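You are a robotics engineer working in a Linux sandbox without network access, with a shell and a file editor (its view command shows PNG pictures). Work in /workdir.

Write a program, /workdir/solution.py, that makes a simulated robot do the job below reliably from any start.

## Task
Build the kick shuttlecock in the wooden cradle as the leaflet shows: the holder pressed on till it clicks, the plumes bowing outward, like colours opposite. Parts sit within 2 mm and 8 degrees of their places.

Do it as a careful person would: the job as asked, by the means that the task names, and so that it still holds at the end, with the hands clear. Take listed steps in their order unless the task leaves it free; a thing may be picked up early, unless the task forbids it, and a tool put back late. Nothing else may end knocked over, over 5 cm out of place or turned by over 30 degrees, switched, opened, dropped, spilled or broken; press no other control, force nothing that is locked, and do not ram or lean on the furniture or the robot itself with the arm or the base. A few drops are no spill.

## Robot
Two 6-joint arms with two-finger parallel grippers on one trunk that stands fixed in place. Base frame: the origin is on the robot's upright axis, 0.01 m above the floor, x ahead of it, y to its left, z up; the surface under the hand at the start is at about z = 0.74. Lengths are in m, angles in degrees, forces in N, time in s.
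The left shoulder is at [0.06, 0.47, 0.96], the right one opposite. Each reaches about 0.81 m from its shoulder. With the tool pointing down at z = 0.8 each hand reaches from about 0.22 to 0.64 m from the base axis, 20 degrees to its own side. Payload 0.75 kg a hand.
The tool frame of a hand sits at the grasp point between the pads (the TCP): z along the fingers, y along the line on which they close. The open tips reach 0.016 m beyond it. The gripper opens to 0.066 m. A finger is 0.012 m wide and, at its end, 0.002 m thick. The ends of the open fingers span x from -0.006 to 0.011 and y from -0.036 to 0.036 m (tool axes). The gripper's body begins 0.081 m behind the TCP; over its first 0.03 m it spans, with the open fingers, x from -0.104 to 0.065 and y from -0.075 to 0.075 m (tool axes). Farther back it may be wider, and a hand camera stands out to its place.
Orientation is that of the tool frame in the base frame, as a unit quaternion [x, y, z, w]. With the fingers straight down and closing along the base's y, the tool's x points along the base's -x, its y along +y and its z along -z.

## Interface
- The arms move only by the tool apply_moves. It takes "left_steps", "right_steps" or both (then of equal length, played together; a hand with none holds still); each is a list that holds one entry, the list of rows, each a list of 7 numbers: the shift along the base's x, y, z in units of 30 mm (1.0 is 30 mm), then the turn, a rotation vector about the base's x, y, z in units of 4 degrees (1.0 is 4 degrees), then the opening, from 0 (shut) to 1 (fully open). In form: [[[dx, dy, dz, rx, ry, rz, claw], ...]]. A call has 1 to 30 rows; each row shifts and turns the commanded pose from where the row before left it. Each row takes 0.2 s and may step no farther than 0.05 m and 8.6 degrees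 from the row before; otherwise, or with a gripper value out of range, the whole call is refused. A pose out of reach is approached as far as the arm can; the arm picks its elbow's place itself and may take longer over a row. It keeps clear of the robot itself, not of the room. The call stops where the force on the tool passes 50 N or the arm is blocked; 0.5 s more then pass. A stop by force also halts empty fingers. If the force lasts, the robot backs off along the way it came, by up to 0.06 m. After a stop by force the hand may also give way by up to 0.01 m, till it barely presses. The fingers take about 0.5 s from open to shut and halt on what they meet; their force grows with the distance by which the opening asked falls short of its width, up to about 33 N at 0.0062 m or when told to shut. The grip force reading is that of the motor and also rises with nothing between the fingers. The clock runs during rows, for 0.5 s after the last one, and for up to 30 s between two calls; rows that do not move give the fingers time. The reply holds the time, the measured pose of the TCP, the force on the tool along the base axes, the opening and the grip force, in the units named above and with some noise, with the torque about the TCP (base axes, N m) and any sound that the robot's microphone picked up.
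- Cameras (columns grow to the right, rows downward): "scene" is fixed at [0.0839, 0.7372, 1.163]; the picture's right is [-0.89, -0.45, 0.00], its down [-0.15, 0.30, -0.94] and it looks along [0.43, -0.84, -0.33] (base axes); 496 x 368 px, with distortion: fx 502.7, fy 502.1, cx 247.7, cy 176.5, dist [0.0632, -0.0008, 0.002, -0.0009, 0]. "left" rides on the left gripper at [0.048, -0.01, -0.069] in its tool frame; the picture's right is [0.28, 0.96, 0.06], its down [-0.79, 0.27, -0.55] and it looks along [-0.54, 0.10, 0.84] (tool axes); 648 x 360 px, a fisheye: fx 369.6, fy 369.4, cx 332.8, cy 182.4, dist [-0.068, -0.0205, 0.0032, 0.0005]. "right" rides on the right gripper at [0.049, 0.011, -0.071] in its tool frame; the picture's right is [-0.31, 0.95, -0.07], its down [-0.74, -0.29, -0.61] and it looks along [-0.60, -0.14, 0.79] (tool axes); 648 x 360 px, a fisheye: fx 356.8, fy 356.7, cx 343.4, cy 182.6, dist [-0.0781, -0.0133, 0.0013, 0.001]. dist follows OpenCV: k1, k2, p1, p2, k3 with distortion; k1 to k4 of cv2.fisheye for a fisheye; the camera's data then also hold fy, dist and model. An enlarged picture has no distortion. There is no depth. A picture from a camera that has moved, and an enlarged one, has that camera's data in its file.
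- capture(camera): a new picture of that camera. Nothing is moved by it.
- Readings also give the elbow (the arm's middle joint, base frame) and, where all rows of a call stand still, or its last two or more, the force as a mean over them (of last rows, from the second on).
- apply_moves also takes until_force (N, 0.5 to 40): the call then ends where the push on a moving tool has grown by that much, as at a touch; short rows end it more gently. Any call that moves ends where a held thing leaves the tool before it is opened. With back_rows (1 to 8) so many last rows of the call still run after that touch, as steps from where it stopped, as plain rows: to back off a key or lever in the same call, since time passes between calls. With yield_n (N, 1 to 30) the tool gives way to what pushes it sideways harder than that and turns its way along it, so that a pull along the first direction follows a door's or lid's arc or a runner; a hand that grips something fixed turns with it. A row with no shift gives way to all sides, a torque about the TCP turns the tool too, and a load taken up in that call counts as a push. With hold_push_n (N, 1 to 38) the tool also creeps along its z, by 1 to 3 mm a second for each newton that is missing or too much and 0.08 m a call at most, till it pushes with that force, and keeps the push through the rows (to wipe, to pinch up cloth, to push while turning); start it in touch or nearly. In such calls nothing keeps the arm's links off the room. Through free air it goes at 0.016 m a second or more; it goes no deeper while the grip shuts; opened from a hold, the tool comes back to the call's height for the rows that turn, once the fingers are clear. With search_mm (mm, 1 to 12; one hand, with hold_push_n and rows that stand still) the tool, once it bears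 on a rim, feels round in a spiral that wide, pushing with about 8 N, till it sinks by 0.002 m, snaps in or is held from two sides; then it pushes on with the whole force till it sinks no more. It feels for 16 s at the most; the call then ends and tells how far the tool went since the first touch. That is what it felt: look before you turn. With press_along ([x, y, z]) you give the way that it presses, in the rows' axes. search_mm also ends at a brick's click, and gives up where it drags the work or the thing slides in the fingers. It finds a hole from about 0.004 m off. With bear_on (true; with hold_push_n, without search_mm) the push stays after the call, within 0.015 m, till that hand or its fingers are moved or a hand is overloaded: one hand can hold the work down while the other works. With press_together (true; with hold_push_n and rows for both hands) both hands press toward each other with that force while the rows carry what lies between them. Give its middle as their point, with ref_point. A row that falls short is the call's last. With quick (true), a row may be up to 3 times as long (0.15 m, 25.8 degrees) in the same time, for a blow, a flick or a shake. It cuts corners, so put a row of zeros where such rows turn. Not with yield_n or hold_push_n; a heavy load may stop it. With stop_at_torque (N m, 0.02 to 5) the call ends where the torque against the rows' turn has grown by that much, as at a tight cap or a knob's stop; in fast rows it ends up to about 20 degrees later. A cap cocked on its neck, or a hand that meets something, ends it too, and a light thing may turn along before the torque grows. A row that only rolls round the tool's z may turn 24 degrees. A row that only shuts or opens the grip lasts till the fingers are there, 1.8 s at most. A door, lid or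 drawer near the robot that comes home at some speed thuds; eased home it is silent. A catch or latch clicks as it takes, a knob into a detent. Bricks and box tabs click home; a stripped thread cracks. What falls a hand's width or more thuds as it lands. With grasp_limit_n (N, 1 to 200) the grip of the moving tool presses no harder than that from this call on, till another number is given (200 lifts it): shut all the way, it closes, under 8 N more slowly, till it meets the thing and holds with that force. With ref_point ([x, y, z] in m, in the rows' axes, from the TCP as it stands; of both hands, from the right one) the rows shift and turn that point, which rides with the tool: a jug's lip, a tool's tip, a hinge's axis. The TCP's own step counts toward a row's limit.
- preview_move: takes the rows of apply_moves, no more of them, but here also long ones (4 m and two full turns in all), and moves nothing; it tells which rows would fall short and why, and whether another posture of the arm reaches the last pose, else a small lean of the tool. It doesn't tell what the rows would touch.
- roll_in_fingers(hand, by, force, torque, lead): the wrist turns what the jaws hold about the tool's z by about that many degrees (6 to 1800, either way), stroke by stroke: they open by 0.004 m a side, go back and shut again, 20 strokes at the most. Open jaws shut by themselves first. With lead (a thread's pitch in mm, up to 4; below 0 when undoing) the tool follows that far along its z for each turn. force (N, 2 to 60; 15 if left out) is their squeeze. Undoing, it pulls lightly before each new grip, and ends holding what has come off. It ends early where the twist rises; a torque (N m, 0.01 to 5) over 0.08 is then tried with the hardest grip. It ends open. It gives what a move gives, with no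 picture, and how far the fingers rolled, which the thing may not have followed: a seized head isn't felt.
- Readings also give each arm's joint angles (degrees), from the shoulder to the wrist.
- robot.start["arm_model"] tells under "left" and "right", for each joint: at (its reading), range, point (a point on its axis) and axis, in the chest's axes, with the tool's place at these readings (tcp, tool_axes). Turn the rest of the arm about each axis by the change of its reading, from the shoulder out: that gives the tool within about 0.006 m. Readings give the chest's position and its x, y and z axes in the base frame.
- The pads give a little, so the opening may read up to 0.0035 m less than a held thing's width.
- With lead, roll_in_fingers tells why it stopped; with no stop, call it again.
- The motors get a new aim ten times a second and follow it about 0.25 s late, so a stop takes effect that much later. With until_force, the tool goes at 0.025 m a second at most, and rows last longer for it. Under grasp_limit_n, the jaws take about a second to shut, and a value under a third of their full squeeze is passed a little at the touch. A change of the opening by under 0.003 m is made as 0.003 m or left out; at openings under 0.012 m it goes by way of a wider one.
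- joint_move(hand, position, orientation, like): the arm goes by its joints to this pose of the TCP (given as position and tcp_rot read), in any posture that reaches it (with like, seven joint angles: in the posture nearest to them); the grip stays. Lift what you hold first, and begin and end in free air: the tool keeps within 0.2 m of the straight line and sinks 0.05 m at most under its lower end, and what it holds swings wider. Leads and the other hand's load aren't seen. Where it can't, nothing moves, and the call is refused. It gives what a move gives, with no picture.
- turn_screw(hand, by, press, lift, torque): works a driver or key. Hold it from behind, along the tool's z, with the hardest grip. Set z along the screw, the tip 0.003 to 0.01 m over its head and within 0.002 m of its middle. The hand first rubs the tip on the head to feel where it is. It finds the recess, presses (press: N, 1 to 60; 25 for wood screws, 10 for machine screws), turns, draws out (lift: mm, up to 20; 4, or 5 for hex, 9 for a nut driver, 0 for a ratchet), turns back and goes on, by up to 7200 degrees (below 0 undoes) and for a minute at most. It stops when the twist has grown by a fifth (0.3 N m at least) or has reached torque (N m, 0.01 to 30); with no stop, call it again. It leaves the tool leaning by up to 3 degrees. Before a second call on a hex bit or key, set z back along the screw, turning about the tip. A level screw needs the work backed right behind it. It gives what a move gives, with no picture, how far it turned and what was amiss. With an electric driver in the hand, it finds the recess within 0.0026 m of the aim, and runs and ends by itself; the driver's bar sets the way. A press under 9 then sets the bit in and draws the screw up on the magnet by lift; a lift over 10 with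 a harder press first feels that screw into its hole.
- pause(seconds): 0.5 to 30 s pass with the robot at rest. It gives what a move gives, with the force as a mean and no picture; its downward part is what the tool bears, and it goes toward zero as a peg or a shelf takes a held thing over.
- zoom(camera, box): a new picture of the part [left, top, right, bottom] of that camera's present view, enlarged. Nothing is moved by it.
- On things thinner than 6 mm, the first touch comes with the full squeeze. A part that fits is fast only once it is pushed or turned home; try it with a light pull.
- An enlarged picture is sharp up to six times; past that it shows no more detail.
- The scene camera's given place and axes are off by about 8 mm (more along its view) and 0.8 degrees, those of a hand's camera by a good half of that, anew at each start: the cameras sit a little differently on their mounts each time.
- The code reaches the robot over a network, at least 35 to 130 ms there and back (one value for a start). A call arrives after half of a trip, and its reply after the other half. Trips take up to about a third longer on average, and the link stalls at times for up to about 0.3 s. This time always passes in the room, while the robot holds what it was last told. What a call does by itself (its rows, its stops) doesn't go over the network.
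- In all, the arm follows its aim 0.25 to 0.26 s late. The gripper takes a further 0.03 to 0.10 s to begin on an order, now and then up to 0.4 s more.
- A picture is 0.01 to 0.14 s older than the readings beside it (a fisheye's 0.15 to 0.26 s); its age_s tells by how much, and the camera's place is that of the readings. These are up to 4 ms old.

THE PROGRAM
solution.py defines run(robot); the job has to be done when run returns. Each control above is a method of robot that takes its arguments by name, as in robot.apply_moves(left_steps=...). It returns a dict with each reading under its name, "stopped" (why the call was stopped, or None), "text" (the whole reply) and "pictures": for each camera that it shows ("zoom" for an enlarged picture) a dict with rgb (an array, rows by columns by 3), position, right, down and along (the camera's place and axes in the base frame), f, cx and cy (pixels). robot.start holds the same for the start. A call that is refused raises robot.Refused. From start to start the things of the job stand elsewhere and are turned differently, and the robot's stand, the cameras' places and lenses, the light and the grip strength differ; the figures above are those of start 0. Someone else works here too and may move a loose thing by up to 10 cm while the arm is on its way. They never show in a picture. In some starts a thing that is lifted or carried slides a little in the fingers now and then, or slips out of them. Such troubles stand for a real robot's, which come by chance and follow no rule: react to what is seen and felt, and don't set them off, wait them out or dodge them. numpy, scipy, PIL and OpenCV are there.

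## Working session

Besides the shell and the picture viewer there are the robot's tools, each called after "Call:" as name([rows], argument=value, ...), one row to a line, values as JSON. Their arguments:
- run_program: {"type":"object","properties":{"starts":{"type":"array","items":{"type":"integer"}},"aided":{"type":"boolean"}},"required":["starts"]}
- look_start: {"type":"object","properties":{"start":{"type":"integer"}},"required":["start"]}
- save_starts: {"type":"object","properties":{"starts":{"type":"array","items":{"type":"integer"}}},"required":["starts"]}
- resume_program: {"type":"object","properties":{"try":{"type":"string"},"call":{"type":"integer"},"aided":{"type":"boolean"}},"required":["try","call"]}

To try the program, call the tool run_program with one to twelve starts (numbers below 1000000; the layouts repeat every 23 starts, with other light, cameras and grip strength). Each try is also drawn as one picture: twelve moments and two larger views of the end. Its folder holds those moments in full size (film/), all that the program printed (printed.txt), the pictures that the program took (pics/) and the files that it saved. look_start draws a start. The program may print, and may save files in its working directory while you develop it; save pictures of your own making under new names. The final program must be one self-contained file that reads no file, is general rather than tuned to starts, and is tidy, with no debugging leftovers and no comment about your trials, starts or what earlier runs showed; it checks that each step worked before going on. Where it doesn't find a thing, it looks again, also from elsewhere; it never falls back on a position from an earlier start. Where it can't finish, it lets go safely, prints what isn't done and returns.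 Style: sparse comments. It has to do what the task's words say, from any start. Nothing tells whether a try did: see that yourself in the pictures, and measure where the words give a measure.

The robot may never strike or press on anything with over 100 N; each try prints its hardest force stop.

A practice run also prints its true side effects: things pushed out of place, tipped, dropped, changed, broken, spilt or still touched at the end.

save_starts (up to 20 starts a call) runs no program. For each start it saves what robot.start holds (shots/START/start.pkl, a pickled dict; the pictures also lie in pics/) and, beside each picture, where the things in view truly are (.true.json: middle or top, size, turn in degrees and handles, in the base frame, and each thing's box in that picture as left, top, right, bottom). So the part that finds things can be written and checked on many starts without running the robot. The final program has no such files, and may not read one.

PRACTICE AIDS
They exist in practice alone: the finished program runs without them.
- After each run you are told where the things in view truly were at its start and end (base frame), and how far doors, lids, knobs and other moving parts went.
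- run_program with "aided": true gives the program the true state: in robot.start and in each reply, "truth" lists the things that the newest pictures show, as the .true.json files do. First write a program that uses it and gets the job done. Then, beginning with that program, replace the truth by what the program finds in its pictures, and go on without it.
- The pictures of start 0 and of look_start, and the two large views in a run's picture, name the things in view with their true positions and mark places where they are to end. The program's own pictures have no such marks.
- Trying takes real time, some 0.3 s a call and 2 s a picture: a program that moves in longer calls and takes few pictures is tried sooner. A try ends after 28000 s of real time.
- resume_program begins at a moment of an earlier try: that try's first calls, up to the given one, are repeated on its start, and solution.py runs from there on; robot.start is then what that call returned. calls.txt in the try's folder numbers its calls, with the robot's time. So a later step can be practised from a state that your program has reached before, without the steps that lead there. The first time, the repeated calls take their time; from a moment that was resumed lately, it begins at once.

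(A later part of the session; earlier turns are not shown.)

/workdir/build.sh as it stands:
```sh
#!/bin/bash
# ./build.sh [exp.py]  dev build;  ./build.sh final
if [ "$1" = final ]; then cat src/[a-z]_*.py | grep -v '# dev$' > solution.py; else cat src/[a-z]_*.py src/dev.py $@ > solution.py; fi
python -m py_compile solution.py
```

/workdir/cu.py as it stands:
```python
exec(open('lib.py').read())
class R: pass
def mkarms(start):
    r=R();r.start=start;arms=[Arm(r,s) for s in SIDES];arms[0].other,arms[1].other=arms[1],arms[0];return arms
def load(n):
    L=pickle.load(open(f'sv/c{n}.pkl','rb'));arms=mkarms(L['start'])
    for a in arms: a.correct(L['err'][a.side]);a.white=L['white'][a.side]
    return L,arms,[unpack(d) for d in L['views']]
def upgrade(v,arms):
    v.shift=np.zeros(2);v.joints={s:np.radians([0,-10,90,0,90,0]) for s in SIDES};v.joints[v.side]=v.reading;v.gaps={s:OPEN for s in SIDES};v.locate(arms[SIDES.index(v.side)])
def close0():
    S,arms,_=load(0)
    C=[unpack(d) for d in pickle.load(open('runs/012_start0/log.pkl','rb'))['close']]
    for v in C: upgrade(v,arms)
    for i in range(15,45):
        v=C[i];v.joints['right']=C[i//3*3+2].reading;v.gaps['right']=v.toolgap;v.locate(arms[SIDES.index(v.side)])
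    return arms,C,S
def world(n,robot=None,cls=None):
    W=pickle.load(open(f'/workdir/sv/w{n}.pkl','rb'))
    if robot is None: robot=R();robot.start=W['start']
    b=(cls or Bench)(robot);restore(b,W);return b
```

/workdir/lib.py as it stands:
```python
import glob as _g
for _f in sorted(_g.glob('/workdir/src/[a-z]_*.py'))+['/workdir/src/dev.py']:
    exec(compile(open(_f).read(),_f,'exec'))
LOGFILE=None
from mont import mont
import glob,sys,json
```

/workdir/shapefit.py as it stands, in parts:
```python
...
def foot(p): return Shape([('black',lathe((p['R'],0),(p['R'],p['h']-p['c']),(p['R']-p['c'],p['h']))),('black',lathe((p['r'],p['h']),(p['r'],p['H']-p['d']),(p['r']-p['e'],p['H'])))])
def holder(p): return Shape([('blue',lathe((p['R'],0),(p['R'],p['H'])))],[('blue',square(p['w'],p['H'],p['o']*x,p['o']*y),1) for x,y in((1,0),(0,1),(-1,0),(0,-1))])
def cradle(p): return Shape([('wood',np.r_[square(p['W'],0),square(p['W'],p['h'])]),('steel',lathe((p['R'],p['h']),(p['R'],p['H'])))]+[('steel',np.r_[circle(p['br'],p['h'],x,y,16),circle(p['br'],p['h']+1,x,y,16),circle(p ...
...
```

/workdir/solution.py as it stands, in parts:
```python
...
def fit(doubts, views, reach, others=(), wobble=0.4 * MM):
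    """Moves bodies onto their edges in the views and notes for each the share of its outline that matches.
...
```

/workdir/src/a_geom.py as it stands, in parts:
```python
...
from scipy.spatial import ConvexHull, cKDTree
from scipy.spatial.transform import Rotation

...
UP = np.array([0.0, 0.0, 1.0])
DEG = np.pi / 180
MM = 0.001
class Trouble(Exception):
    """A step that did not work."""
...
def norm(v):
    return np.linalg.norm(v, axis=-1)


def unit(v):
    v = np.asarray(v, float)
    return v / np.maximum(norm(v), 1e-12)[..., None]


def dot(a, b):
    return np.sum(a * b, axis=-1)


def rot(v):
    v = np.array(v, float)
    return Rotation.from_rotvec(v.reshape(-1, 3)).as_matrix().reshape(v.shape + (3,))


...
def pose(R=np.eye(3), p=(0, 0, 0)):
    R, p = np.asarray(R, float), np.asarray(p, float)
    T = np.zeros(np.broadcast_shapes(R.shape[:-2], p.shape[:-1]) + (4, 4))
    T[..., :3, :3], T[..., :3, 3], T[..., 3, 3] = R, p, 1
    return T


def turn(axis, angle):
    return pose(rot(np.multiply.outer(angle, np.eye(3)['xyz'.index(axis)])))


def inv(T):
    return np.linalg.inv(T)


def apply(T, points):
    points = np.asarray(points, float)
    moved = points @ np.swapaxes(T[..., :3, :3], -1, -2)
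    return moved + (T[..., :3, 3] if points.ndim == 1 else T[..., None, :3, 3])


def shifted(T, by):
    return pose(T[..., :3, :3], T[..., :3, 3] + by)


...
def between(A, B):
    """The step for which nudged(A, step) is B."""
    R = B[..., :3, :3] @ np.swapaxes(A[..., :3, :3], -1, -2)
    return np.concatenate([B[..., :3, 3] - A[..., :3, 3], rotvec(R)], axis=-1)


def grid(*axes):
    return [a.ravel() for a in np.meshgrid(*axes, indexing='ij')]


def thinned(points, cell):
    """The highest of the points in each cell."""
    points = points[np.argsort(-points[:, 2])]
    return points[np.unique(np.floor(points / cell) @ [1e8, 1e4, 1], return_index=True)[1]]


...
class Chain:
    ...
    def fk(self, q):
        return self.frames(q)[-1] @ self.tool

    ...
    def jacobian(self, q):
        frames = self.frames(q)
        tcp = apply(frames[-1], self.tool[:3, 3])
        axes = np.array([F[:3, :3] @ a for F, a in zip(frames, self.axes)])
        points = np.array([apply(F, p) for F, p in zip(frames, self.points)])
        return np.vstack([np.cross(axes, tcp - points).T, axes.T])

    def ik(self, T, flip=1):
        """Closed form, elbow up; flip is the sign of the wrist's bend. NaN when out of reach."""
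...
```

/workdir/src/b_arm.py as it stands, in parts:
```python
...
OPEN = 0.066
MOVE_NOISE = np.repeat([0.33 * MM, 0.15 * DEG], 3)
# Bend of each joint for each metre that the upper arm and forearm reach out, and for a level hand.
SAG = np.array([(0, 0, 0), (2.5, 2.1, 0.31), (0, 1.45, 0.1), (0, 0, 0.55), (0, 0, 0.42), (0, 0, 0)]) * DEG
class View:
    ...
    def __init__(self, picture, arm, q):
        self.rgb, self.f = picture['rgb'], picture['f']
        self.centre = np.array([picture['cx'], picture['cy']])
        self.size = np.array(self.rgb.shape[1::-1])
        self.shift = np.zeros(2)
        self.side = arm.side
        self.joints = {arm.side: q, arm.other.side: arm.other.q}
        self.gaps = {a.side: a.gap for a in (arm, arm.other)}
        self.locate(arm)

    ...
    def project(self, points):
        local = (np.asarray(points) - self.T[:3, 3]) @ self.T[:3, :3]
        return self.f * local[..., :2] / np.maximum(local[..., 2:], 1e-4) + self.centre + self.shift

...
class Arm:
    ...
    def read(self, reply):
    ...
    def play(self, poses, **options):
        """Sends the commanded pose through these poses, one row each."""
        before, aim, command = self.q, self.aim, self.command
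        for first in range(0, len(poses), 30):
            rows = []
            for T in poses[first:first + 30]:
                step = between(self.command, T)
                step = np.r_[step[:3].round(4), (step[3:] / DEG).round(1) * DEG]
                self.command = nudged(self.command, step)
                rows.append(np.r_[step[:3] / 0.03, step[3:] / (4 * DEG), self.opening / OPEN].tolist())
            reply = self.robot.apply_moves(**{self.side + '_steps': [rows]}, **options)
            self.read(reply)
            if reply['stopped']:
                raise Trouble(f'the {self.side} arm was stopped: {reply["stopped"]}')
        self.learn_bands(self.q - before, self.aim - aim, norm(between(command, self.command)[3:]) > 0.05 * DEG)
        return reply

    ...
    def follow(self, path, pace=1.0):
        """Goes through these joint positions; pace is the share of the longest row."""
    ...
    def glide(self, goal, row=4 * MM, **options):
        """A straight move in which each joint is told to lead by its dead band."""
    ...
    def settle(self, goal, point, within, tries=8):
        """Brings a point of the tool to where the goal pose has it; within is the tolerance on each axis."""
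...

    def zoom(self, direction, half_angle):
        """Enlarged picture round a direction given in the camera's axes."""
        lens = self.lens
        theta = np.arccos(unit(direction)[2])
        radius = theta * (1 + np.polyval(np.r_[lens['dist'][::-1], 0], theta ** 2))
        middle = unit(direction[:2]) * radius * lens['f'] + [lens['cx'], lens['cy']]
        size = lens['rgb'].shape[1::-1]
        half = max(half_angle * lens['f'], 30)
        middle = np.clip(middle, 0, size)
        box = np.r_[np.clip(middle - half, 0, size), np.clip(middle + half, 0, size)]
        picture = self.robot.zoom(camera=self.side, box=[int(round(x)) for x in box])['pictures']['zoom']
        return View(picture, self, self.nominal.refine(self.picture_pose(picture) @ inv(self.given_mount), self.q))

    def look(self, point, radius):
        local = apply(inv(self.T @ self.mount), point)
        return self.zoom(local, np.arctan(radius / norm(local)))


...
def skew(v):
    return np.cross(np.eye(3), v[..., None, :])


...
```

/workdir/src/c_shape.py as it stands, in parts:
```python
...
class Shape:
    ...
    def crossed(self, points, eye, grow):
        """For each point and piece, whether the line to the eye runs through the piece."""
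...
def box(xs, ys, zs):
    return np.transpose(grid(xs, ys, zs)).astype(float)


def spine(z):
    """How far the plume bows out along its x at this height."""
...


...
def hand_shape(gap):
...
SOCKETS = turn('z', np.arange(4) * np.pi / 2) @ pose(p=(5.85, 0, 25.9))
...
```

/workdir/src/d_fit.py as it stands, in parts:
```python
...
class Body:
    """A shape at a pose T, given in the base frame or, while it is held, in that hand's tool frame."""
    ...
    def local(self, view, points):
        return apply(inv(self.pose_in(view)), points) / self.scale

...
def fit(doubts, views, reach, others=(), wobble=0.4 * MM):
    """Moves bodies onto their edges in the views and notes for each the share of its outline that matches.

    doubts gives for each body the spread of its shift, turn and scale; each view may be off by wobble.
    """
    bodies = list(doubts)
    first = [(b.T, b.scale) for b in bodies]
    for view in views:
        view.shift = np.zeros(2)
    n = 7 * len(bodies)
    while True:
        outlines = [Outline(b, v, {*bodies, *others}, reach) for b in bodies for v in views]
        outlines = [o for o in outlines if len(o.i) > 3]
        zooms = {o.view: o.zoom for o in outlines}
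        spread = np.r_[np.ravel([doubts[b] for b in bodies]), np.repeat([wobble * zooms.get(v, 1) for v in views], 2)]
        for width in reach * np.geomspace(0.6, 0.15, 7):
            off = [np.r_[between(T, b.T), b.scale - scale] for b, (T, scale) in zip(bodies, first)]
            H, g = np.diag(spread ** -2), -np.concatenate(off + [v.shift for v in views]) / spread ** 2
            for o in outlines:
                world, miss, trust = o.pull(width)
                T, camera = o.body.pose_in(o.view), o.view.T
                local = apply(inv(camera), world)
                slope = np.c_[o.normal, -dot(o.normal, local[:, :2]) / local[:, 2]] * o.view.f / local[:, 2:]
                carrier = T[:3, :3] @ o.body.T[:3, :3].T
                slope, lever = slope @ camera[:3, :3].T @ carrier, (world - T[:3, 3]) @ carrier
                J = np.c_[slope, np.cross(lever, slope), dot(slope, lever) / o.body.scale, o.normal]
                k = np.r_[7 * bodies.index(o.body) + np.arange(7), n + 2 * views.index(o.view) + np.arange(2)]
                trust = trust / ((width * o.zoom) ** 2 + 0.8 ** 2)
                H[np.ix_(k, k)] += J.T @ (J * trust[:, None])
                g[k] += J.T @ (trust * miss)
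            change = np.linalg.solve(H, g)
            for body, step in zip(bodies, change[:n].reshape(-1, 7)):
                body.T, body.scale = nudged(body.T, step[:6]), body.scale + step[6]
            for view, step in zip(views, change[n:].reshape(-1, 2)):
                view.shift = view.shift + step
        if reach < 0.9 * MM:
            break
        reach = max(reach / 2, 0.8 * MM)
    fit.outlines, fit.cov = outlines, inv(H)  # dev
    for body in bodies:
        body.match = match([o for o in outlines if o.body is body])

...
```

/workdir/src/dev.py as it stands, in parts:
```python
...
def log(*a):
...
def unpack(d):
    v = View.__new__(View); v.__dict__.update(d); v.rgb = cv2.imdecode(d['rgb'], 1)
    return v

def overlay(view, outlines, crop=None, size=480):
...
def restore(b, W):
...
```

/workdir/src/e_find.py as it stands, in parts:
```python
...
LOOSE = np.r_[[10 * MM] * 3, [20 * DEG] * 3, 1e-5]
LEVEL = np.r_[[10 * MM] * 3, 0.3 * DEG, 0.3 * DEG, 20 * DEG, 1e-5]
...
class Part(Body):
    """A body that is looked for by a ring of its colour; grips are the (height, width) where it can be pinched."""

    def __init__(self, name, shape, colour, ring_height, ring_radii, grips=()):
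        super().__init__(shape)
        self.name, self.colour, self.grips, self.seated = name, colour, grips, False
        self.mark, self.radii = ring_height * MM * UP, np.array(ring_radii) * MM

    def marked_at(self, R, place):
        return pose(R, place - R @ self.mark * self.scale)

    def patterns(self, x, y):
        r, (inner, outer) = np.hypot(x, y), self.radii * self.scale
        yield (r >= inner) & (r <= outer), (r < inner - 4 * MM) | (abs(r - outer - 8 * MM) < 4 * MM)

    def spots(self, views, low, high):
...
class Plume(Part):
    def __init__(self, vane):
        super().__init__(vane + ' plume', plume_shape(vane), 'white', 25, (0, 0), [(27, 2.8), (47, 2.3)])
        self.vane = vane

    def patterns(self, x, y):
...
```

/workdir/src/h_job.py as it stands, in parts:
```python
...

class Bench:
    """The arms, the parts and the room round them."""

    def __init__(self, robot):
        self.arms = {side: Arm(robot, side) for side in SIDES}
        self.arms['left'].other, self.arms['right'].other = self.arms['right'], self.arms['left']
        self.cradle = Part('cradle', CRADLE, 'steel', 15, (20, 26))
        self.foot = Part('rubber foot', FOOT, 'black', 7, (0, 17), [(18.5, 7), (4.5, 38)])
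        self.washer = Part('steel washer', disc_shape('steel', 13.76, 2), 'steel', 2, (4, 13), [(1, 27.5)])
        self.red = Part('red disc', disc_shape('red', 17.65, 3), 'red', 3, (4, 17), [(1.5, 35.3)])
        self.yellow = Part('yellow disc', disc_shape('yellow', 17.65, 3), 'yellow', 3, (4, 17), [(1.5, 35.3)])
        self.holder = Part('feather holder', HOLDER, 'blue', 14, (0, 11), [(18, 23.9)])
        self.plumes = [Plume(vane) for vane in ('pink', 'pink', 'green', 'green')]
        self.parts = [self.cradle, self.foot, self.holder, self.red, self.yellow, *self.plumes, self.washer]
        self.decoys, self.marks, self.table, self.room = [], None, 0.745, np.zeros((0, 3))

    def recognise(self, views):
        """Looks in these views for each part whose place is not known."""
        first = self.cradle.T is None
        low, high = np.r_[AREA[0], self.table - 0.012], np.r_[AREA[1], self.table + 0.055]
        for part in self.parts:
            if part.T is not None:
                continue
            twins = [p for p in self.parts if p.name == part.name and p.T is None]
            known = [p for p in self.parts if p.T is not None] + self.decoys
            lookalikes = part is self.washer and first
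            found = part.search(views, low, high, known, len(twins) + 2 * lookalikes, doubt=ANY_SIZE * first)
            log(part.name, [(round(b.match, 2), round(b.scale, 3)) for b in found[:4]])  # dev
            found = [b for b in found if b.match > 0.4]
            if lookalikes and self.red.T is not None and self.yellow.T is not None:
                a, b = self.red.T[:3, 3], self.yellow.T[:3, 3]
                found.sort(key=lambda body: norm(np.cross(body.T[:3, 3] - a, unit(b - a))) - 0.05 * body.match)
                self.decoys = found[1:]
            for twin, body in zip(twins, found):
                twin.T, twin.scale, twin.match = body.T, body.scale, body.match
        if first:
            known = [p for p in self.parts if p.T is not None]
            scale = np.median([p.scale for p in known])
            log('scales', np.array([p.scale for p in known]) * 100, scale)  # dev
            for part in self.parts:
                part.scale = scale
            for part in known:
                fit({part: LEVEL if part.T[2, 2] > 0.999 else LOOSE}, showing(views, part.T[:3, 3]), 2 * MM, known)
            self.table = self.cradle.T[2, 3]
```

```bash
cd /workdir; cat > src/g_plan.py <<'E'


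# ---------------------------------------------------------------- planning

PINCH = np.array([3.5, 0, 12]) * MM
PARK = np.radians([0, -10, 90, 0, 90, 0])
AMPLE = 0.02
LINK_RADIUS = 0.045
HOPELESS = 40


def backed(T, by):
    return T @ pose(p=(0, 0, -by))


def margin(points):
    """The room left round points of the hand, which grows away from the finger tips."""
    return 0.06 * norm(points - PINCH).clip(0, 0.15)


def hand_clearance(poses, gap, points):
    shape, out = hand_shape(gap), []
    for back in inv(poses):
        x, y, z = local = back[:3, :3] @ points.T + back[:3, 3:]
        near = local.T[(np.maximum(abs(x), abs(y)) < 0.07 - z) & (abs(x + 0.025) < 0.12) & (abs(y) < 0.105) & (z > -0.23)]
        out.append(np.min(shape.gaps(near).min(1) - margin(near), initial=AMPLE))
    return np.array(out)


def tightness(clearance):
    return 2.5 * np.exp(-clearance / (3 * MM))


def strain(chain, q):
    """A cost for postures near a joint's end, a straight elbow or a straight wrist."""
    spare = np.minimum(q - chain.range[:, 0], chain.range[:, 1] - q) / DEG
    _, _, elbow, twist, wrist, roll = np.moveaxis(q / DEG, -1, 0)
    cost = np.exp((8 - spare) / 4).sum(-1) + np.exp((38 - elbow) / 8) + np.exp((20 - wrist) / 6)
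    return np.where((spare.min(-1) > 3) & (elbow > 27) & (wrist > 10), cost + (twist / 300) ** 2 + (roll / 400) ** 2, np.inf)


def link_axes(chain, q):
    shoulder, elbow, wrist = np.moveaxis(chain.links(q), -2, 0)
    return np.concatenate([np.linspace(shoulder, elbow, 8, axis=-2), np.linspace(elbow, wrist, 12, axis=-2)], axis=-2)


def arm_points(arm, q, hand=True):
    ball = LINK_RADIUS * unit(box(*[(-1, 0, 1)] * 3))
    links = (link_axes(arm.chain, q)[:, None] + ball).reshape(-1, 3)
    return np.r_[links, apply(arm.chain.fk(q), hand_shape(round(arm.gap, 3)).skin)] if hand else links


class Space:
    """What one arm has to keep clear of; load holds the points of what it carries, in the tool frame."""

    def __init__(self, arm, table, points, gap, load=None):
        self.arm, self.chain, self.table, self.points, self.gap, self.load = arm, arm.chain, table, points, round(gap, 3), load
        self.coarse = cKDTree(thinned(points, 8 * MM))

    def clearance(self, q):
        T = self.chain.fk(q)
        tips = cKDTree(T[:, :3, 3])
        near = [points[tips.query(points, distance_upper_bound=r)[0] < r] for points, r in ((self.points, 0.05), (self.coarse.data, 0.24))]
        corners = np.concatenate(hand_shape(self.gap).pieces)
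        x, _, z = np.moveaxis(apply(T, corners), -1, 0)
        gaps = [hand_clearance(T, self.gap, np.concatenate(near))[:, None], z - self.table + 4 * MM - 2 * margin(corners), x - 0.13,
                self.coarse.query(link_axes(self.chain, q), distance_upper_bound=0.08)[0] - LINK_RADIUS - 0.01]
        if self.load is not None:
            load = apply(T, self.load)
            gaps += [self.coarse.query(load, distance_upper_bound=0.03)[0] - 3 * MM, load[..., 2] - self.table]
        return np.concatenate(gaps, axis=1).min(1)

    def cost(self, poses, rise, back=0.05):
        """How awkward each tool pose is, with the ways straight up and straight back from it."""
        flat = poses.reshape(-1, 4, 4)
        _, first, copies = np.unique(flat.round(5) + 0, axis=0, return_index=True, return_inverse=True)
        T = flat[first]
        q = self.chain.ik(np.array([T, backed(T, 0.015), shifted(T, 0.5 * rise * UP), backed(T, back), shifted(T, rise * UP)]))
        cost = strain(self.chain, q).max(0)
        cost[apply(T, np.concatenate(hand_shape(self.gap).pieces))[..., 2].min(1) < self.table - 6 * MM] = np.inf
        able = cost < HOPELESS
        if able.any():
            cost[able] += sum(share * tightness(self.clearance(q[k, able])) for k, share in enumerate((0.6, 0.3, 0.3)))
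        return cost[copies].reshape(poses.shape[:-2])

    def path(self, goal):
        """Joint positions that lead to the goal: straight if that is clear, else by way of raised ones."""
        rng, ends = np.random.default_rng(0), np.array([self.arm.q, goal])
        poses, at_ends = self.chain.fk(ends), self.clearance(ends)
        best, best_path = -np.inf, None
        for k in range(60):
            way = rng.normal((0, 0, 1), 0.6, (2, 3)) - poses[:, :3, 2] * rng.uniform(0, 1, (2, 1))
            vias = [q for q in self.chain.ik(shifted(poses, way * min(0.02 + 0.006 * k, 0.12))) if k and strain(self.chain, q) < HOPELESS]
            if k > 10 and k % 2:
                vias.insert(len(vias) // 2, PARK + (ends.mean(0) - PARK) * rng.uniform(0, 1, 6))
            path = [ends[0], *vias, goal]
            q = np.concatenate([np.linspace(a, b, int(norm((b - a) * [40, 40, 30, 14, 14, 9])) + 2) for a, b in zip(path, path[1:])])
            from_ends = norm(self.chain.fk(q)[:, None, :3, 3] - poses[:, :3, 3])
            spare = np.min(self.clearance(q) - np.minimum(np.min(at_ends - 3 * MM + 0.15 * from_ends, axis=1), 0.8 * AMPLE))
            if spare > best:
                best, best_path = spare, path[1:]
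            if best >= 0:
                break
        log('  path', self.arm.side, k, best / MM, at_ends / MM) if k > 10 else 0  # dev
        if best < -12 * MM:
            raise Trouble(f'the {self.arm.side} arm has no free way')
        return best_path

    def viewpoint(self, point, rival, hides):
        """A posture that shows a point from the side, across the line of sight of a camera at rival."""
        heading, slope, roll, distance = grid(np.arange(0, 360, 12) * DEG, np.array([12, 22, 34, 48, 65]) * DEG,
                                              np.arange(0, 360, 45) * DEG, [0.085, 0.12, 0.17, 0.24])
        T = pose(p=point) @ turn('z', heading) @ turn('y', np.pi / 2 + slope) @ turn('z', roll)
        T = T @ pose(p=-np.c_[0.03 - 0.38 * distance, 0 * distance, distance])
        q, eyes = self.chain.ik(T), apply(T, self.arm.mount[:3, 3])
        sight = unit(eyes - point)
        cost = strain(self.chain, q) + 6 * distance + 2.5 * dot(sight, unit(rival - point)) ** 2 + 3 * (sight[:, 2] - 0.45) ** 2
        marks = point + box(*[(-6 * MM, 6 * MM)] * 3)
        best, choice = HOPELESS, None
        for batch in np.array_split(np.argsort(cost)[:1200], 30):
            batch = batch[cost[batch] < best]
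            for k in batch[self.clearance(q[batch]) > 0.9 * AMPLE] if len(batch) else ():
                total = cost[k] + 4 * hides(marks, eyes[k]).mean()
                if total < best:
                    best, choice = total, q[k]
        if choice is None:
            raise Trouble(f'the {self.arm.side} arm has no place to look from')
        return choice


@lru_cache(16)
def grasps(part):
    """Tool poses in the part's frame that pinch it, a cost for each, and a cost for handing over between any two."""
    k, yaw, lean = grid(range(len(part.grips)), np.arange(0, 360, 15) * DEG, np.arange(-180, 180, 10) * DEG)
    spots = np.array([part.axis_at(height) for height in part.grips])
    G = spots[k] @ turn('z', yaw) @ turn('y', np.pi + lean) @ pose(p=-PINCH)
    skin = thinned(part.shape.skin * part.scale, 3 * MM)
    cost = part.awkwardness(k, lean)
    able = cost < 3
    able[able] = hand_clearance(G[able], round(part.width * part.scale + 6 * MM, 3), skin) > 0
    G, cost = G[able], cost[able]
    tips = apply(G, PINCH + np.outer([-0.5, 0.5], [0, part.width * part.scale, 0]))
    apart = np.minimum(cdist(tips[:, 0], tips[:, 0]), cdist(tips[:, 0], tips[:, 1])) > 13 * MM
    return G, cost, np.where(apart, 1.5 + np.exp((G[:, :3, 2] @ G[:, :3, 2].T + 0.2) / 0.15), np.inf)
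E
python - <<'E'
p='src/a_geom.py';s=open(p).read()
s=s.replace("from scipy.spatial.transform","from scipy.spatial.distance import cdist\nfrom scipy.spatial.transform")
open(p,'w').write(s)
p='src/e_find.py';s=open(p).read()
s=s.replace('''    """A body that is looked for by a ring of its colour; grips are the (height, width) where it can be pinched."""

    def __init__(self, name, shape, colour, ring_height, ring_radii, grips=()):
        super().__init__(shape)
        self.name, self.colour, self.grips, self.seated = name, colour, grips, False
        self.mark, self.radii = ring_height * MM * UP, np.array(ring_radii) * MM
''','''    """A body that is looked for by a ring of its colour and pinched across its width at one of the heights in grips."""

    def __init__(self, name, shape, colour, ring_height, ring_radii, width=0, grips=()):
        super().__init__(shape)
        self.name, self.colour, self.width, self.grips, self.seated = name, colour, width * MM, grips, False
        self.mark, self.radii = ring_height * MM * UP, np.array(ring_radii) * MM

    @property
    def opening(self):
        return self.width * self.scale + 10 * MM

    def axis_at(self, height):
        return pose(p=height * MM * self.scale * UP)

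    def awkwardness(self, grip, lean):
        return np.minimum(0.6 * lean ** 2, 1.5)
''')
s=s.replace('''(0, 0), [(27, 2.8), (47, 2.3)])
        self.vane = vane
''','''(0, 0), 2.8, (29, 48))
        self.vane = vane

    def axis_at(self, height):
        slope = (spine(height + 4) - spine(height - 4)) / 8
        return pose(rot([0, slope, 0]), np.array([spine(height), 0, height]) * MM * self.scale)

    def awkwardness(self, grip, lean):
        return 0.2 * grip + np.exp((abs(np.cos(lean)) - 0.75) / 0.1)
''')
open(p,'w').write(s)
p='src/b_arm.py';s=open(p).read()
s=s.replace("self.shift = np.zeros(2)","self.shift = np.zeros(3)")
s=s.replace("""        local = (np.asarray(points) - self.T[:3, 3]) @ self.T[:3, :3]
        return self.f * local[..., :2] / np.maximum(local[..., 2:], 1e-4) + self.centre + self.shift""","""        local = (np.asarray(points) - self.T[:3, 3] - self.shift) @ self.T[:3, :3]
        return self.f * local[..., :2] / np.maximum(local[..., 2:], 1e-4) + self.centre""")
open(p,'w').write(s)
p='src/d_fit.py';s=open(p).read()
s=s.replace("view.shift = np.zeros(2)","view.shift = np.zeros(3)")
s=s.replace("""        zooms = {o.view: o.zoom for o in outlines}
        spread = np.r_[np.ravel([doubts[b] for b in bodies]), np.repeat([wobble * zooms.get(v, 1) for v in views], 2)]
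""","")
s=s.replace("""    n = 7 * len(bodies)
""","""    n, spread = 7 * len(bodies), np.r_[np.ravel([doubts[b] for b in bodies]), np.full(3 * len(views), wobble)]
""")
s=s.replace("dot(slope, lever) / o.body.scale, o.normal]","dot(slope, lever) / o.body.scale, -slope @ carrier.T]")
s=s.replace("n + 2 * views.index(o.view) + np.arange(2)]","n + 3 * views.index(o.view) + np.arange(3)]").replace("change[n:].reshape(-1, 2)","change[n:].reshape(-1, 3)")
open(p,'w').write(s)
p='src/dev.py';s=open(p).read()
s=s.replace("v.rgb = cv2.imdecode(d['rgb'], 1)","v.rgb = cv2.imdecode(d['rgb'], 1); v.shift = np.zeros(3)")
open(p,'w').write(s)
p='src/h_job.py';s=open(p).read()
s=s.replace("[(18.5, 7), (4.5, 38)]","7, [18.5]").replace("[(1, 27.5)]","27.5, [1]").replace("[(1.5, 35.3)]","35.3, [1.5]").replace("[(18, 23.9)]","23.9, [17]")
open(p,'w').write(s)
E
sleep 200; cat /tmp/a.txt /tmp/b.txt | sed 's/ z \[[^]]*\]//'; grep -h "plume" /tmp/t17.log | sed 's/np.float64//g; s/, ([0-9.]*)//g; s/^[^ ]* //; s/ plume//; s/[][()]//g' | tr '\n' '|'
```

```text
0 32 8s 30835 0.960 0.741 [80, 81, 61, 83, 86, 84, 83, 81, 60, 87]
1 28 8s 43801 0.982 0.749 [68, 83, 69, 73, 87, 77, 76, 76, 74, 86]
2 26 9s 53463 0.928 0.749 [70, 80, 72, 74, 87, 81, 77, 80, 76, 87]
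3 26 8s 36584 1.020 0.760 [73, 84, 80, 87, 88, 79, 82, 86, 75, 87]
4 26 8s 42044 1.028 0.754 [70, 83, 79, 81, 75, 77, 75, 79, 75, 85]
5 26 8s 40172 1.044 0.748 [67, 80, 72, 87, 87, 80, 77, 79, 77, 87]
6 31 8s 43463 1.056 0.742 [76, 84, 77, 87, 81, 84, 62, 77, 65, 87]
10 32 8s 47759 1.018 0.756 [77, 82, 77, 85, 88, 80, 82, 83, 75, 87]
12 26 8s 29612 1.056 0.753 [73, 85, 74, 82, 87, 70, 59, 84, 81, 86]
13 27 9s 40558 0.962 0.751 [77, 84, 71, 85, 88, 74, 77, 67, 76, 87]
14 26 8s 47929 0.995 0.758 [73, 82, 73, 82, 88, 69, 69, 83, 80, 87]
15 25 8s 27232 1.056 0.752 [76, 80, 79, 84, 80, 73, 73, 83, 78, 87]
16 28 8s 28839 1.001 0.760 [71, 71, 74, 84, 72, 77, 57, 80, 78, 85]
17 26 8s 31451 1.036 0.764 [73, 83, 74, 87, 86, 83, 81, 66, 64, 86]
pink 0.85, 0.83, 0.19|pink 0.8, 0.79|green 0.81, 0.6, 0.37, 0.23|green 0.84, 0.77|pink 0.7, 0.67|pink 0.8, 0.73, 0.14|green 0.84, 0.81|green 0.77, 0.72, 0.34|pink 0.78, 0.77|pink 0.8, 0.77|green 0.76, 0.76|green 0.8, 0.77|pink 0.69, 0.67|pink 0.79, 0.78|green 0.84, 0.78|green 0.86, 0.73|pink 0.74, 0.74|pink 0.77, 0.75, 0.02|green 0.83, 0.79|green 0.79, 0.74|pink 0.81, 0.77|pink 0.78, 0.57, 0.29, 0.16|green 0.79, 0.77|green 0.82, 0.79|pink 0.83, 0.79|pink 0.84, 0.62, 0.23, 0.2|green 0.7, 0.66|green 0.76, 0.69|
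```

```bash
cd /workdir; python - <<'E'
p='src/g_plan.py';s=open(p).read()
a=s.index("    G, cost = G[able], cost[able]")
s=s[:a]+'''    return G[able], cost[able]


def handover_cost(part, given, taken):
    """A rough cost for each pair of grasps: the hands should face each other and pinch at different places."""
    a, b = (apply(G, PINCH + np.outer([-0.5, 0.5], [0, part.width * part.scale, 0])) for G in (given, taken))
    apart = np.minimum(cdist(a[:, 0], b[:, 0]), cdist(a[:, 0], b[:, 1])) > 12 * MM
    return np.where(apart, 1.5 + np.exp((given[:, :3, 2] @ taken[:, :3, 2].T + 0.2) / 0.15), np.inf)
'''
s=s.replace("that pinch it, a cost for each, and a cost for handing over between any two.","that pinch it, and a cost for each.")
open(p,'w').write(s)
p='src/b_arm.py';s=open(p).read()
s=s.replace('''    def zoom(self, direction''','''    def grip(self, opening):
        if abs(opening - self.opening) > MM:
            self.opening = opening
            self.play([self.command] * 3)

    def press(self, point, force):
        """Pushes down at a point of the tool by winding up the soft joints; gives the sounds heard."""
        J = self.chain.jacobian(self.q)
        bend = (J[:3] - skew(self.T[:3, :3] @ point) @ J[3:]).T @ (-force * UP) / STIFFNESS
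        poses = list(self.nominal.fk(np.linspace(self.aim, self.aim + bend, int(force / 2) + 2)))
        bands = self.band, self.doubt
        try:
            return self.play(poses + poses[-1:] * 2)
        finally:
            log('  pressed', force, self.force, self.T[:3, 3] / MM)  # dev
            self.play(poses[:0:-2] + poses[:1] * 2)
            self.band, self.doubt = bands

    def zoom(self, direction''')
s=s.replace("# Bend of each joint","STIFFNESS = np.array([200, 235, 290, 43, 56, 10])\n# Bend of each joint")
s=s.replace("""            self.read(reply)
            if reply['stopped']:""","""            self.read(reply)
            note(reply)  # dev
            if reply['stopped']:""")
open(p,'w').write(s)
E
cat >> src/dev.py <<'E'

_KEYS = set()
def note(reply):
    note.n = getattr(note, 'n', 0) + 1
    extra = [l for l in reply['text'].split('\n') if not l.startswith(('left_', 'right_', 'time', 'chest')) and l.strip()]
    if extra and (reply['stopped'] or tuple(extra) not in _KEYS or 'sound' in reply['text']): log('  NOTE', reply['time'], reply['stopped'], extra, [k for k in reply if not k.startswith(('left_', 'right_', 'time', 'chest'))])
    _KEYS.add(tuple(extra))

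def snap(label, views):
    snap.n = getattr(snap, 'n', 0) + 1
    im = np.hstack([overlay(v, fit.outlines, 1.25, 400) for v in views[-2:]])
    cv2.putText(im, f'{snap.n} {label}', (4, 392), 0, .5, (255, 255, 0))
    cv2.imwrite(f's{snap.n:03d}.jpg', im[..., ::-1]); return f'#{snap.n}'

def cached(robot, cls):
    import os
    n = int(os.getcwd().split('start')[-1]); b = cls(robot); restore(b, pickle.load(open(f'/workdir/sv/w{n}.pkl', 'rb')))
    return b
E
cat >> src/h_job.py <<'E'

    def known(self):
        return [p for p in self.parts if p.T is not None] + self.decoys

    def where(self, part):
        return self.arms[part.hand].T @ part.T if part.hand else part.T

    def space(self, arm, part=None, beside=None):
        """The room of an arm as things stand or, given a part, for pinching that; beside stands for the other arm."""
        points, load = [self.room], None
        for body in self.known():
            if body is not part and body.hand == arm.side:
                load = apply(body.T, thinned(body.shape.skin * body.scale, 5 * MM))
            elif body is not part:
                points.append(apply(self.where(body), body.shape.skin * body.scale))
        if beside is not None or not part:
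            points.append(arm_points(arm.other, arm.other.q) if beside is None else beside)
        return Space(arm, self.table, np.concatenate(points), part.opening if part else arm.gap, load)

    def go(self, arm, q):
        if np.isnan(q).any():
            raise Trouble(f'a pose is out of the {arm.side} arm\'s reach')
        if np.abs(q - arm.q).max() > 2 * DEG:
            arm.follow(self.space(arm).path(q), 0.7)

    def watch(self, arm, point, poses=()):
        """Puts the other hand's camera where it sees a point beside this arm, also when that is at these poses."""
        postures = [arm.q, *(arm.chain.ik(T) for T in poses)]
        screens = [Body(hand_shape(round(arm.gap, 3)), arm.chain.fk(q)) for q in postures]
        screens += [p for p in self.plumes if p.seated]
        room = cKDTree(self.room)

        def hides(marks, eye):
            hidden = room.query(np.linspace(marks, eye, 40), distance_upper_bound=4 * MM)[0].min(0) < 1
            for body in screens:
                local = apply(inv(body.T), np.r_[marks, [eye]]) / body.scale
                hidden |= body.shape.crossed(local[:-1], local[-1], MM).any(1)
            return hidden

        arm.other.grip(OPEN)
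        space = self.space(arm.other, beside=np.concatenate([arm_points(arm, q) for q in postures]))
        self.go(arm.other, space.viewpoint(point, apply(arm.chain.fk(postures[-1]), arm.mount[:3, 3]), hides))

    def prospects(self, part, seats):
        """For each arm and grasp, the cost of getting the part from there into one of the seats."""
        G, awkward = grasps(part)
        handover = handover_cost(part, G, G)
        best = direct = {arm: awkward + self.space(arm, part).cost(seats[:, None] @ G, HOVER).min(0) for arm in self.arms.values()}
        for _ in range(2):
            best = {arm: np.minimum(direct[arm], awkward + (handover + best[arm.other]).min(1)) for arm in direct}
        log('  direct', [d.min().round(1) for d in direct.values()])  # dev
        return best

    def close_on(self, arm, part, grasp):
        """From a little way off, brings the open fingers round a part by sight and shuts them."""
        body, views = Body(part.shape, self.where(part), part.scale), []
        others = [p for p in self.known() if p is not part]
        doubt = LEVEL if body.T[2, 2] > 0.999 and not part.hand else LOOSE
        for reach, back, within in ((5, 16, 1.5), (2, 5, 1), (1, 0, 0.6), (1, 0, 0.8)):
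            views.append(arm.look(apply(body.T, part.shape.middle), part.shape.radius + 12 * MM))
            fit({body: doubt / 5}, views, reach * MM, others)
            log('  close', part.name, body.match, between(self.where(part), body.T) / np.repeat([MM, DEG], 3), snap('close', views[-1:]))  # dev
            if body.match < 0.4:
                raise Lost(part)
            miss = arm.settle(backed(shifted(body.T, -views[-1].shift) @ grasp, back * MM), PINCH, within * MM, 5)
            log('    miss', miss / MM, arm.force)  # dev
        arm.grip(0)
        part.T, part.hand = inv(arm.T) @ shifted(body.T, -views[-1].shift), arm.side

    def check_hold(self, part):
        arm = self.arms[part.hand]
        view, before = arm.look(apply(self.where(part), part.shape.middle), part.shape.radius + 12 * MM), part.T
        fit({part: HELD}, [view], 5 * MM, self.known(), 0.01 * MM)
        log('  hold', part.name, part.match, arm.gap / MM, between(before, part.T) / np.repeat([MM, DEG], 3), snap('hold', [view]))  # dev
        if part.match < 0.4:
            raise Lost(part)

    def pick(self, part, prospects):
        G = grasps(part)[0]
        costs = {arm: onward + self.space(arm, part).cost(part.T @ G, 0.04) for arm, onward in prospects.items()}
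        arm = min(costs, key=lambda a: costs[a].min())
        grasp = G[costs[arm].argmin()]
        log('pick', part.name, arm.side, costs[arm].min(), prospects[arm][costs[arm].argmin()], (part.T @ grasp)[:3, 2], arm.chain.ik(part.T @ grasp) / DEG)  # dev
        if costs[arm].min() > HOPELESS:
            raise Trouble(f'no hand can take the {part.name} to its place')
        self.go(arm.other, PARK)
        arm.grip(part.opening)
        self.go(arm, arm.chain.ik(backed(part.T @ grasp, 0.05)))
        self.close_on(arm, part, grasp)
        arm.glide(shifted(arm.T, 0.035 * UP))
        self.check_hold(part)

    def takings(self, part, onward):
        """The cost of each grasp for the other hand while this one holds the part."""
        G, gap = grasps(part)[0], round(part.opening, 3)
        cost = onward + handover_cost(part, inv(part.T)[None], G)[0]
        likely, rest = np.split(np.argsort(cost), [120])
        cost[rest], relative = np.inf, part.T @ G[likely]
        cost[likely] += tightness(np.minimum(*(hand_clearance(T, gap, hand_shape(gap).points) for T in (relative, inv(relative)))))
        return cost

    def hand_over(self, part, grasp):
        giver = self.arms[part.hand]
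        taker, rng = giver.other, np.random.default_rng(0)
        given = pose(Rotation.random(6000, rng).as_matrix(), rng.uniform((0.32, -0.1, 0.1), (0.5, 0.2, 0.25), (6000, 3)) + self.table * UP)
        taken = given @ part.T @ grasp
        q, p = (arm.chain.ik(np.array([T, backed(T, 0.05)])) for arm, T in ((giver, given), (taker, taken)))
        cost = strain(giver.chain, q).max(0) + strain(taker.chain, p).max(0) + 3 * (given[:, 2, 3] - self.table)
        for k in np.argsort(cost)[:40]:
            if cost[k] < HOPELESS and all(self.space(arm, part, arm_points(arm.other, theirs[0, k], False)).clearance(own[:, k]).min() > 0.9 * AMPLE
                                          for arm, own, theirs in ((giver, q, p), (taker, p, q))):
                break
        else:
            raise Trouble(f'there is no room to hand the {part.name} over')
        log('handover', cost[k], q[0, k] / DEG, p[0, k] / DEG, given[k, :3, 3])  # dev
        self.go(taker, PARK)
        taker.grip(part.opening)
        self.go(giver, q[0, k])
        self.check_hold(part)
        self.go(taker, taker.chain.ik(backed(self.where(part) @ grasp, 0.05)))
        self.close_on(taker, part, grasp)
        self.let_go(giver, part)
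        self.check_hold(part)

    def let_go(self, arm, part):
        arm.grip(part.opening)
        arm.glide(backed(arm.T, 0.045))

    def fetch(self, part, seats):
        """Gets the part into a grasp from which it can go into one of the seats; gives that seat's number."""
        prospects = self.prospects(part, seats)
        if not part.hand:
            self.pick(part, prospects)
        for _ in range(4):
            arm = self.arms[part.hand]
            direct = self.space(arm, part).cost(seats @ inv(part.T), HOVER)
            taken = self.takings(part, prospects[arm.other])
            log('  direct or taken', direct.min(), taken.min())  # dev
            if direct.min() < min(taken.min() + 0.5, HOPELESS):
                return direct.argmin()
            if taken.min() < HOPELESS:
                self.hand_over(part, grasps(part)[0][taken.argmin()])
        raise Trouble(f'no grasp gets the {part.name} into its place')

    def measure(self, part, base, reach):
        """Fits a part and what it goes on to a picture from each hand."""
        middle = (apply(self.where(part), part.shape.middle) + base.T[:3, 3]) / 2
        views = [arm.look(middle, part.shape.radius + 0.03) for arm in self.arms.values()]
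        fit({self.cradle: FIRM / 100, **{p: FIRM for p in (base,) if p is not self.cradle}, part: HELD}, views, reach, self.known(), 1.5 * MM)
        log('  measure', part.match, base.match, [v.shift / MM for v in views], snap(part.name, views))  # dev
        if part.match < 0.35:
            raise Lost(part)

    def insert(self, part, base, seat, entry, rest):
        """Lowers a held part into its seat on a base; it enters at the height entry over the seat and stops at rest."""
        arm = self.arms[part.hand]

        def goal(height):
            return base.T @ shifted(seat, height * UP) @ inv(part.T)

        def step(height, within, reach=1.5 * MM, tries=6):
            arm.settle(goal(height), part.T[:3, 3], np.array(within) * MM, tries)
            self.measure(part, base, reach)
            miss = between(seat, inv(base.T) @ self.where(part))
            log('    at', height / MM, miss / np.repeat([MM, DEG], 3), arm.force, inv(part.T)[:3, 3] / MM)  # dev
            return norm(miss[:2]), miss[2]

        hover = shifted(goal(HOVER), base.T[:3, :2] @ (2.5 * seat[:2, 3]))
        if self.space(arm).clearance(arm.chain.ik(hover)[None])[0] < 5 * MM:
            self.go(arm.other, PARK)
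        self.go(arm, arm.chain.ik(hover))
        self.watch(arm, apply(base.T, seat[:3, 3] + entry * UP), [goal(rest), backed(goal(rest), 0.045), goal(entry)])
        log('insert', part.name, arm.side, arm.q / DEG, arm.other.q / DEG)  # dev
        self.measure(part, base, 5 * MM)
        step(entry + 12 * MM, (2, 2, 3))
        for _ in range(8):
            aside, height = step(entry + 2.5 * MM, (0.45, 0.45, 1))
            if aside < 0.6 * MM:
                aside, height = step(max(entry - 3 * MM, rest), (1, 1, 1.5), tries=2)
                if height < entry - 1.5 * MM and aside < 1.5 * MM:
                    break
        else:
            raise Trouble(f'the {part.name} does not go in')
        step(rest, (2, 2, 1), tries=2)
        return step
E
python - <<'E'
p='/workdir/src/h_job.py';s=open(p).read()
s=s.replace('''class Bench:''','''HOVER = 0.045
HELD = np.r_[[3 * MM] * 3, [6 * DEG] * 3, 1e-5]
FIRM = np.r_[[0.5 * MM] * 3, [1 * DEG] * 3, 1e-5]


class Lost(Trouble):
    def __init__(self, part):
        super().__init__(f'the {part.name} is not where it was')
        self.part = part


class Bench:''').replace("known = [p for p in self.parts if p.T is not None] + self.decoys\n","known = self.known()\n",1)
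open(p,'w').write(s)
E
cat > t20.py <<'E'
exec(open('cu.py').read())
LOGFILE='/tmp/t20.log'
SPIN=turn('z',np.arange(0,360,15)*DEG)
for n in sys.argv[1:]:
    b=world(n);s=b.foot.scale*MM;o=[];t=time.time()
    b.cradle.T=b.cradle.T@turn('z',-np.round(np.arctan2(b.cradle.T[1,0],b.cradle.T[0,0])/(np.pi/2))*np.pi/2)
    def plan(p,seats):
        pr=b.prospects(p,seats);G=grasps(p)[0];pk={a:b.space(a,p).cost(p.T@G,.04) for a in pr};a=min(pr,key=lambda a:(pr[a]+pk[a]).min());k=(pr[a]+pk[a]).argmin()
        o.append(f'{p.name[:3]} {a.side[0]} {pk[a][k]:.1f}+{pr[a][k]:.1f}({min(x.min() for x in pr.values()):.1f})');p.T=seats[0];p.seated=True
    for p,z in ((b.foot,12),(b.washer,27),(b.red,29),(b.yellow,32),(b.holder,29)):
        plan(p,b.cradle.T@shifted(SPIN[::6 if p is b.holder else 1],z*s*UP))
        if z!=12 and p is not b.holder:p.T=shifted(p.T,-6*s*UP)
    for p,k in zip(b.plumes,(1,3,0,2)):
        plan(p,b.holder.T@pose(SOCKETS[k:k+1,:3,:3],(SOCKETS[k,:3,3]-17*UP)*s))
    print(n,f'{time.time()-t:.0f}s',' | '.join(o),flush=True)
print([len(grasps(p)[0]) for p in b.parts[1:]])
E
export OMP_NUM_THREADS=1; python t20.py 0 1 2 3 4 5 6 7 8 9 > /tmp/a.txt 2>&1 & python t20.py 10 12 13 14 15 16 17 18 19 > /tmp/b.txt 2>&1; wait; cat /tmp/a.txt /tmp/b.txt
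```

```text
0 20s rub r 0.0+0.2(0.2) | ste l 0.8+2.6(1.1) | red r 0.8+0.9(0.6) | yel l 1.1+1.4(0.6) | fea r 0.0+0.3(0.2) | pin r 12.1+0.4(0.4) | pin r 1.5+4.4(0.6) | gre l 0.2+5.2(4.2) | gre r 0.7+4.1(1.6)
1 15s rub r 0.0+0.1(0.1) | ste r 0.7+0.9(0.8) | red r 0.4+0.4(0.4) | yel r 0.8+0.8(0.5) | fea r 0.0+0.1(0.1) | pin l 0.7+0.8(0.4) | pin r 0.3+3.4(0.6) | gre r 1.4+9.0(4.1) | gre r 0.5+3.6(1.4)
2 23s rub l 0.3+0.4(0.2) | ste l 0.7+1.4(1.3) | red l 0.5+0.7(0.7) | yel l 0.6+0.7(0.6) | fea l 0.1+0.3(0.2) | pin r 0.3+0.5(0.4) | pin r 0.4+2.6(0.6) | gre l 2.2+5.5(4.6) | gre r 0.8+3.2(1.7)
3 17s rub l 0.7+0.5(0.2) | ste l 0.3+1.0(1.0) | red l 0.5+0.6(0.5) | yel l 0.3+0.6(0.6) | fea l 0.1+0.1(0.1) | pin l 0.1+0.4(0.4) | pin r 0.2+2.3(0.7) | gre l inf+8.2(3.8) | gre r 6.2+3.3(1.5)
4 14s rub l 0.1+0.4(0.1) | ste r 0.8+1.6(0.7) | red r 1.5+1.0(0.3) | yel r 0.6+0.7(0.6) | fea r 0.2+0.2(0.1) | pin r 1.5+0.6(0.3) | pin l 0.2+2.2(0.5) | gre l 0.2+4.0(4.0) | gre r 3.4+3.0(1.4)
5 10s rub l 0.8+0.5(0.2) | ste l 0.3+1.0(1.0) | red l 0.3+0.5(0.5) | yel l 0.3+0.7(0.6) | fea l 0.2+0.2(0.2) | pin r 0.2+0.6(0.4) | pin r 2.8+2.3(0.6) | gre l inf+8.6(4.2) | gre r 0.6+3.5(1.3)
6 8s rub l 0.1+0.3(0.3) | ste l 0.4+1.2(1.2) | red l 0.4+0.7(0.7) | yel l 0.3+0.8(0.8) | fea l 0.1+0.3(0.2) | pin l 1.1+3.6(0.4) | pin r 0.3+2.8(0.7) | gre r 3.2+5.9(4.1) | gre l inf+4.3(1.6)
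7 9s rub r 0.3+0.4(0.2) | ste r 1.5+1.9(1.0) | red l 1.3+1.8(0.5) | yel r 0.8+0.8(0.6) | fea r 0.1+0.1(0.1) | pin r 0.3+0.5(0.4) | pin r 1.6+3.9(0.6) | gre r 0.6+7.2(4.7) | gre r 0.3+4.1(1.5)
8 9s rub l 0.1+0.1(0.1) | ste l 0.2+0.9(0.9) | red l 0.2+0.5(0.5) | yel l 0.2+0.8(0.6) | fea l 0.1+0.1(0.1) | pin r 1.3+2.3(0.4) | pin l 5.2+3.4(0.8) | gre l 1.3+7.4(4.1) | gre r 0.3+3.0(1.5)
9 10s rub l 0.1+0.3(0.3) | ste l 0.5+1.4(1.4) | red l 0.4+0.7(0.7) | yel l 0.5+0.8(0.8) | fea l 0.1+0.4(0.3) | pin r 1.2+0.6(0.4) | pin l 3.2+2.7(0.6) | gre l 0.4+6.1(4.2) | gre r 0.5+3.0(1.5)
[384, 864, 864, 864, 966, 966, 966, 966, 864]
10 21s rub l 0.1+0.4(0.4) | ste l 0.4+1.4(1.4) | red l 0.4+0.8(0.8) | yel l 0.5+0.8(0.8) | fea r 0.1+0.4(0.4) | pin r 0.2+0.6(0.4) | pin r 0.4+3.2(0.6) | gre r 2.4+7.6(4.3) | gre r 17.4+5.1(1.5)
12 11s rub r 0.0+0.1(0.1) | ste r 0.7+1.5(0.6) | red r 0.5+0.6(0.3) | yel r 1.4+1.0(0.5) | fea r 0.1+0.1(0.1) | pin r 2.1+0.6(0.3) | pin l 0.5+2.2(0.5) | gre r 0.2+6.1(4.6) | gre r 0.9+4.5(1.2)
13 23s rub l 1.3+0.6(0.2) | ste l 0.4+1.4(1.3) | red l 0.4+0.7(0.7) | yel l 0.5+0.7(0.7) | fea l 0.1+0.2(0.2) | pin l 0.2+0.4(0.4) | pin r 0.2+2.6(0.7) | gre r 0.8+7.9(4.6) | gre l 6.8+5.6(1.6)
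14 14s rub r 0.2+0.3(0.2) | ste l 0.8+2.7(1.0) | red r 1.0+1.1(0.5) | yel l 1.5+1.6(0.6) | fea r 0.0+0.3(0.2) | pin r 0.2+0.4(0.4) | pin r 1.4+4.4(0.6) | gre r 0.5+7.3(4.2) | gre r 1.0+3.8(1.4)
15 16s rub r 0.0+0.0(0.0) | ste r 0.4+0.6(0.6) | red r 0.5+0.6(0.3) | yel r 0.1+0.5(0.5) | fea r 0.3+0.4(0.0) | pin r 0.8+0.5(0.3) | pin r 0.3+3.8(0.5) | gre r 0.8+4.8(4.3) | gre r 0.2+4.8(1.5)
16 14s rub r 0.0+0.1(0.1) | ste r 0.8+1.6(0.7) | red r 1.3+1.0(0.3) | yel r 0.7+0.7(0.6) | fea r 0.0+0.1(0.1) | pin r 0.3+0.5(0.3) | pin r 0.4+3.9(0.6) | gre r 1.0+6.1(4.8) | gre r 0.6+4.9(1.3)
17 9s rub r 1.0+0.5(0.1) | ste r 0.4+0.8(0.7) | red r 0.5+0.6(0.3) | yel r 0.2+0.5(0.5) | fea r 0.1+0.1(0.1) | pin r 0.6+0.7(0.3) | pin l 1.8+2.2(0.5) | gre r 0.7+9.0(5.5) | gre r 0.2+4.5(1.2)
18 11s rub l 0.0+0.2(0.1) | ste l 0.2+0.8(0.8) | red l 0.3+0.4(0.4) | yel l 0.2+0.5(0.5) | fea l 0.0+0.1(0.1) | pin l 0.4+0.5(0.4) | pin l 1.4+3.1(0.9) | gre l 0.7+7.8(5.2) | gre l 2.0+5.0(1.7)
19 10s rub r 0.3+0.2(0.1) | ste r 0.6+1.2(0.7) | red r 1.0+0.8(0.3) | yel r 0.4+0.5(0.5) | fea r 0.1+0.1(0.1) | pin r 1.0+1.3(0.4) | pin l 0.1+2.1(0.6) | gre r 1.0+5.7(4.3) | gre l 1.6+3.8(1.5)
[384, 864, 864, 864, 966, 966, 966, 966, 864]
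```

```bash
cd /workdir; cat > exp/e1.py <<'E'
SPIN=turn('z',np.arange(0,360,15)*DEG)
def run(robot):
    import traceback
    b=cached(robot,Bench);s=b.foot.scale*MM
    b.cradle.T=b.cradle.T@turn('z',-np.round(np.arctan2(b.cradle.T[1,0],b.cradle.T[0,0])/(np.pi/2))*np.pi/2)
    try:
      for p,base,z,entry,rest in ((b.foot,b.cradle,12,3,0),(b.washer,b.foot,9,16.5,6),(b.red,b.foot,11,14.5,6),(b.yellow,b.foot,14,11.5,6),(b.holder,b.foot,17,8.5,0)):
        seats=shifted(SPIN[::6 if p is b.holder else 1],z*s*UP)
        seat=seats[b.fetch(p,base.T@seats)]
        b.insert(p,base,seat,entry*s,rest*s);arm=b.arms[p.hand]
        if p is b.holder:
            for F in (10,20,32):
                r=arm.press(p.T[:3,3],F);b.measure(p,base,3*MM);log('after press',F,between(seat,inv(base.T)@b.where(p))/np.repeat([MM,DEG],3))
        p.T,p.hand,p.seated=base.T@seat,None,True
        if p is b.foot: p.T=base.T@seats[0]
        b.let_go(arm,p);b.measure(p,base,2*MM);log('placed',p.name,between(seat,inv(base.T)@p.T)/np.repeat([MM,DEG],3))
    except Exception: log(traceback.format_exc()[-600:])
E
./build.sh exp/e1.py
```

```text
(no output)
```

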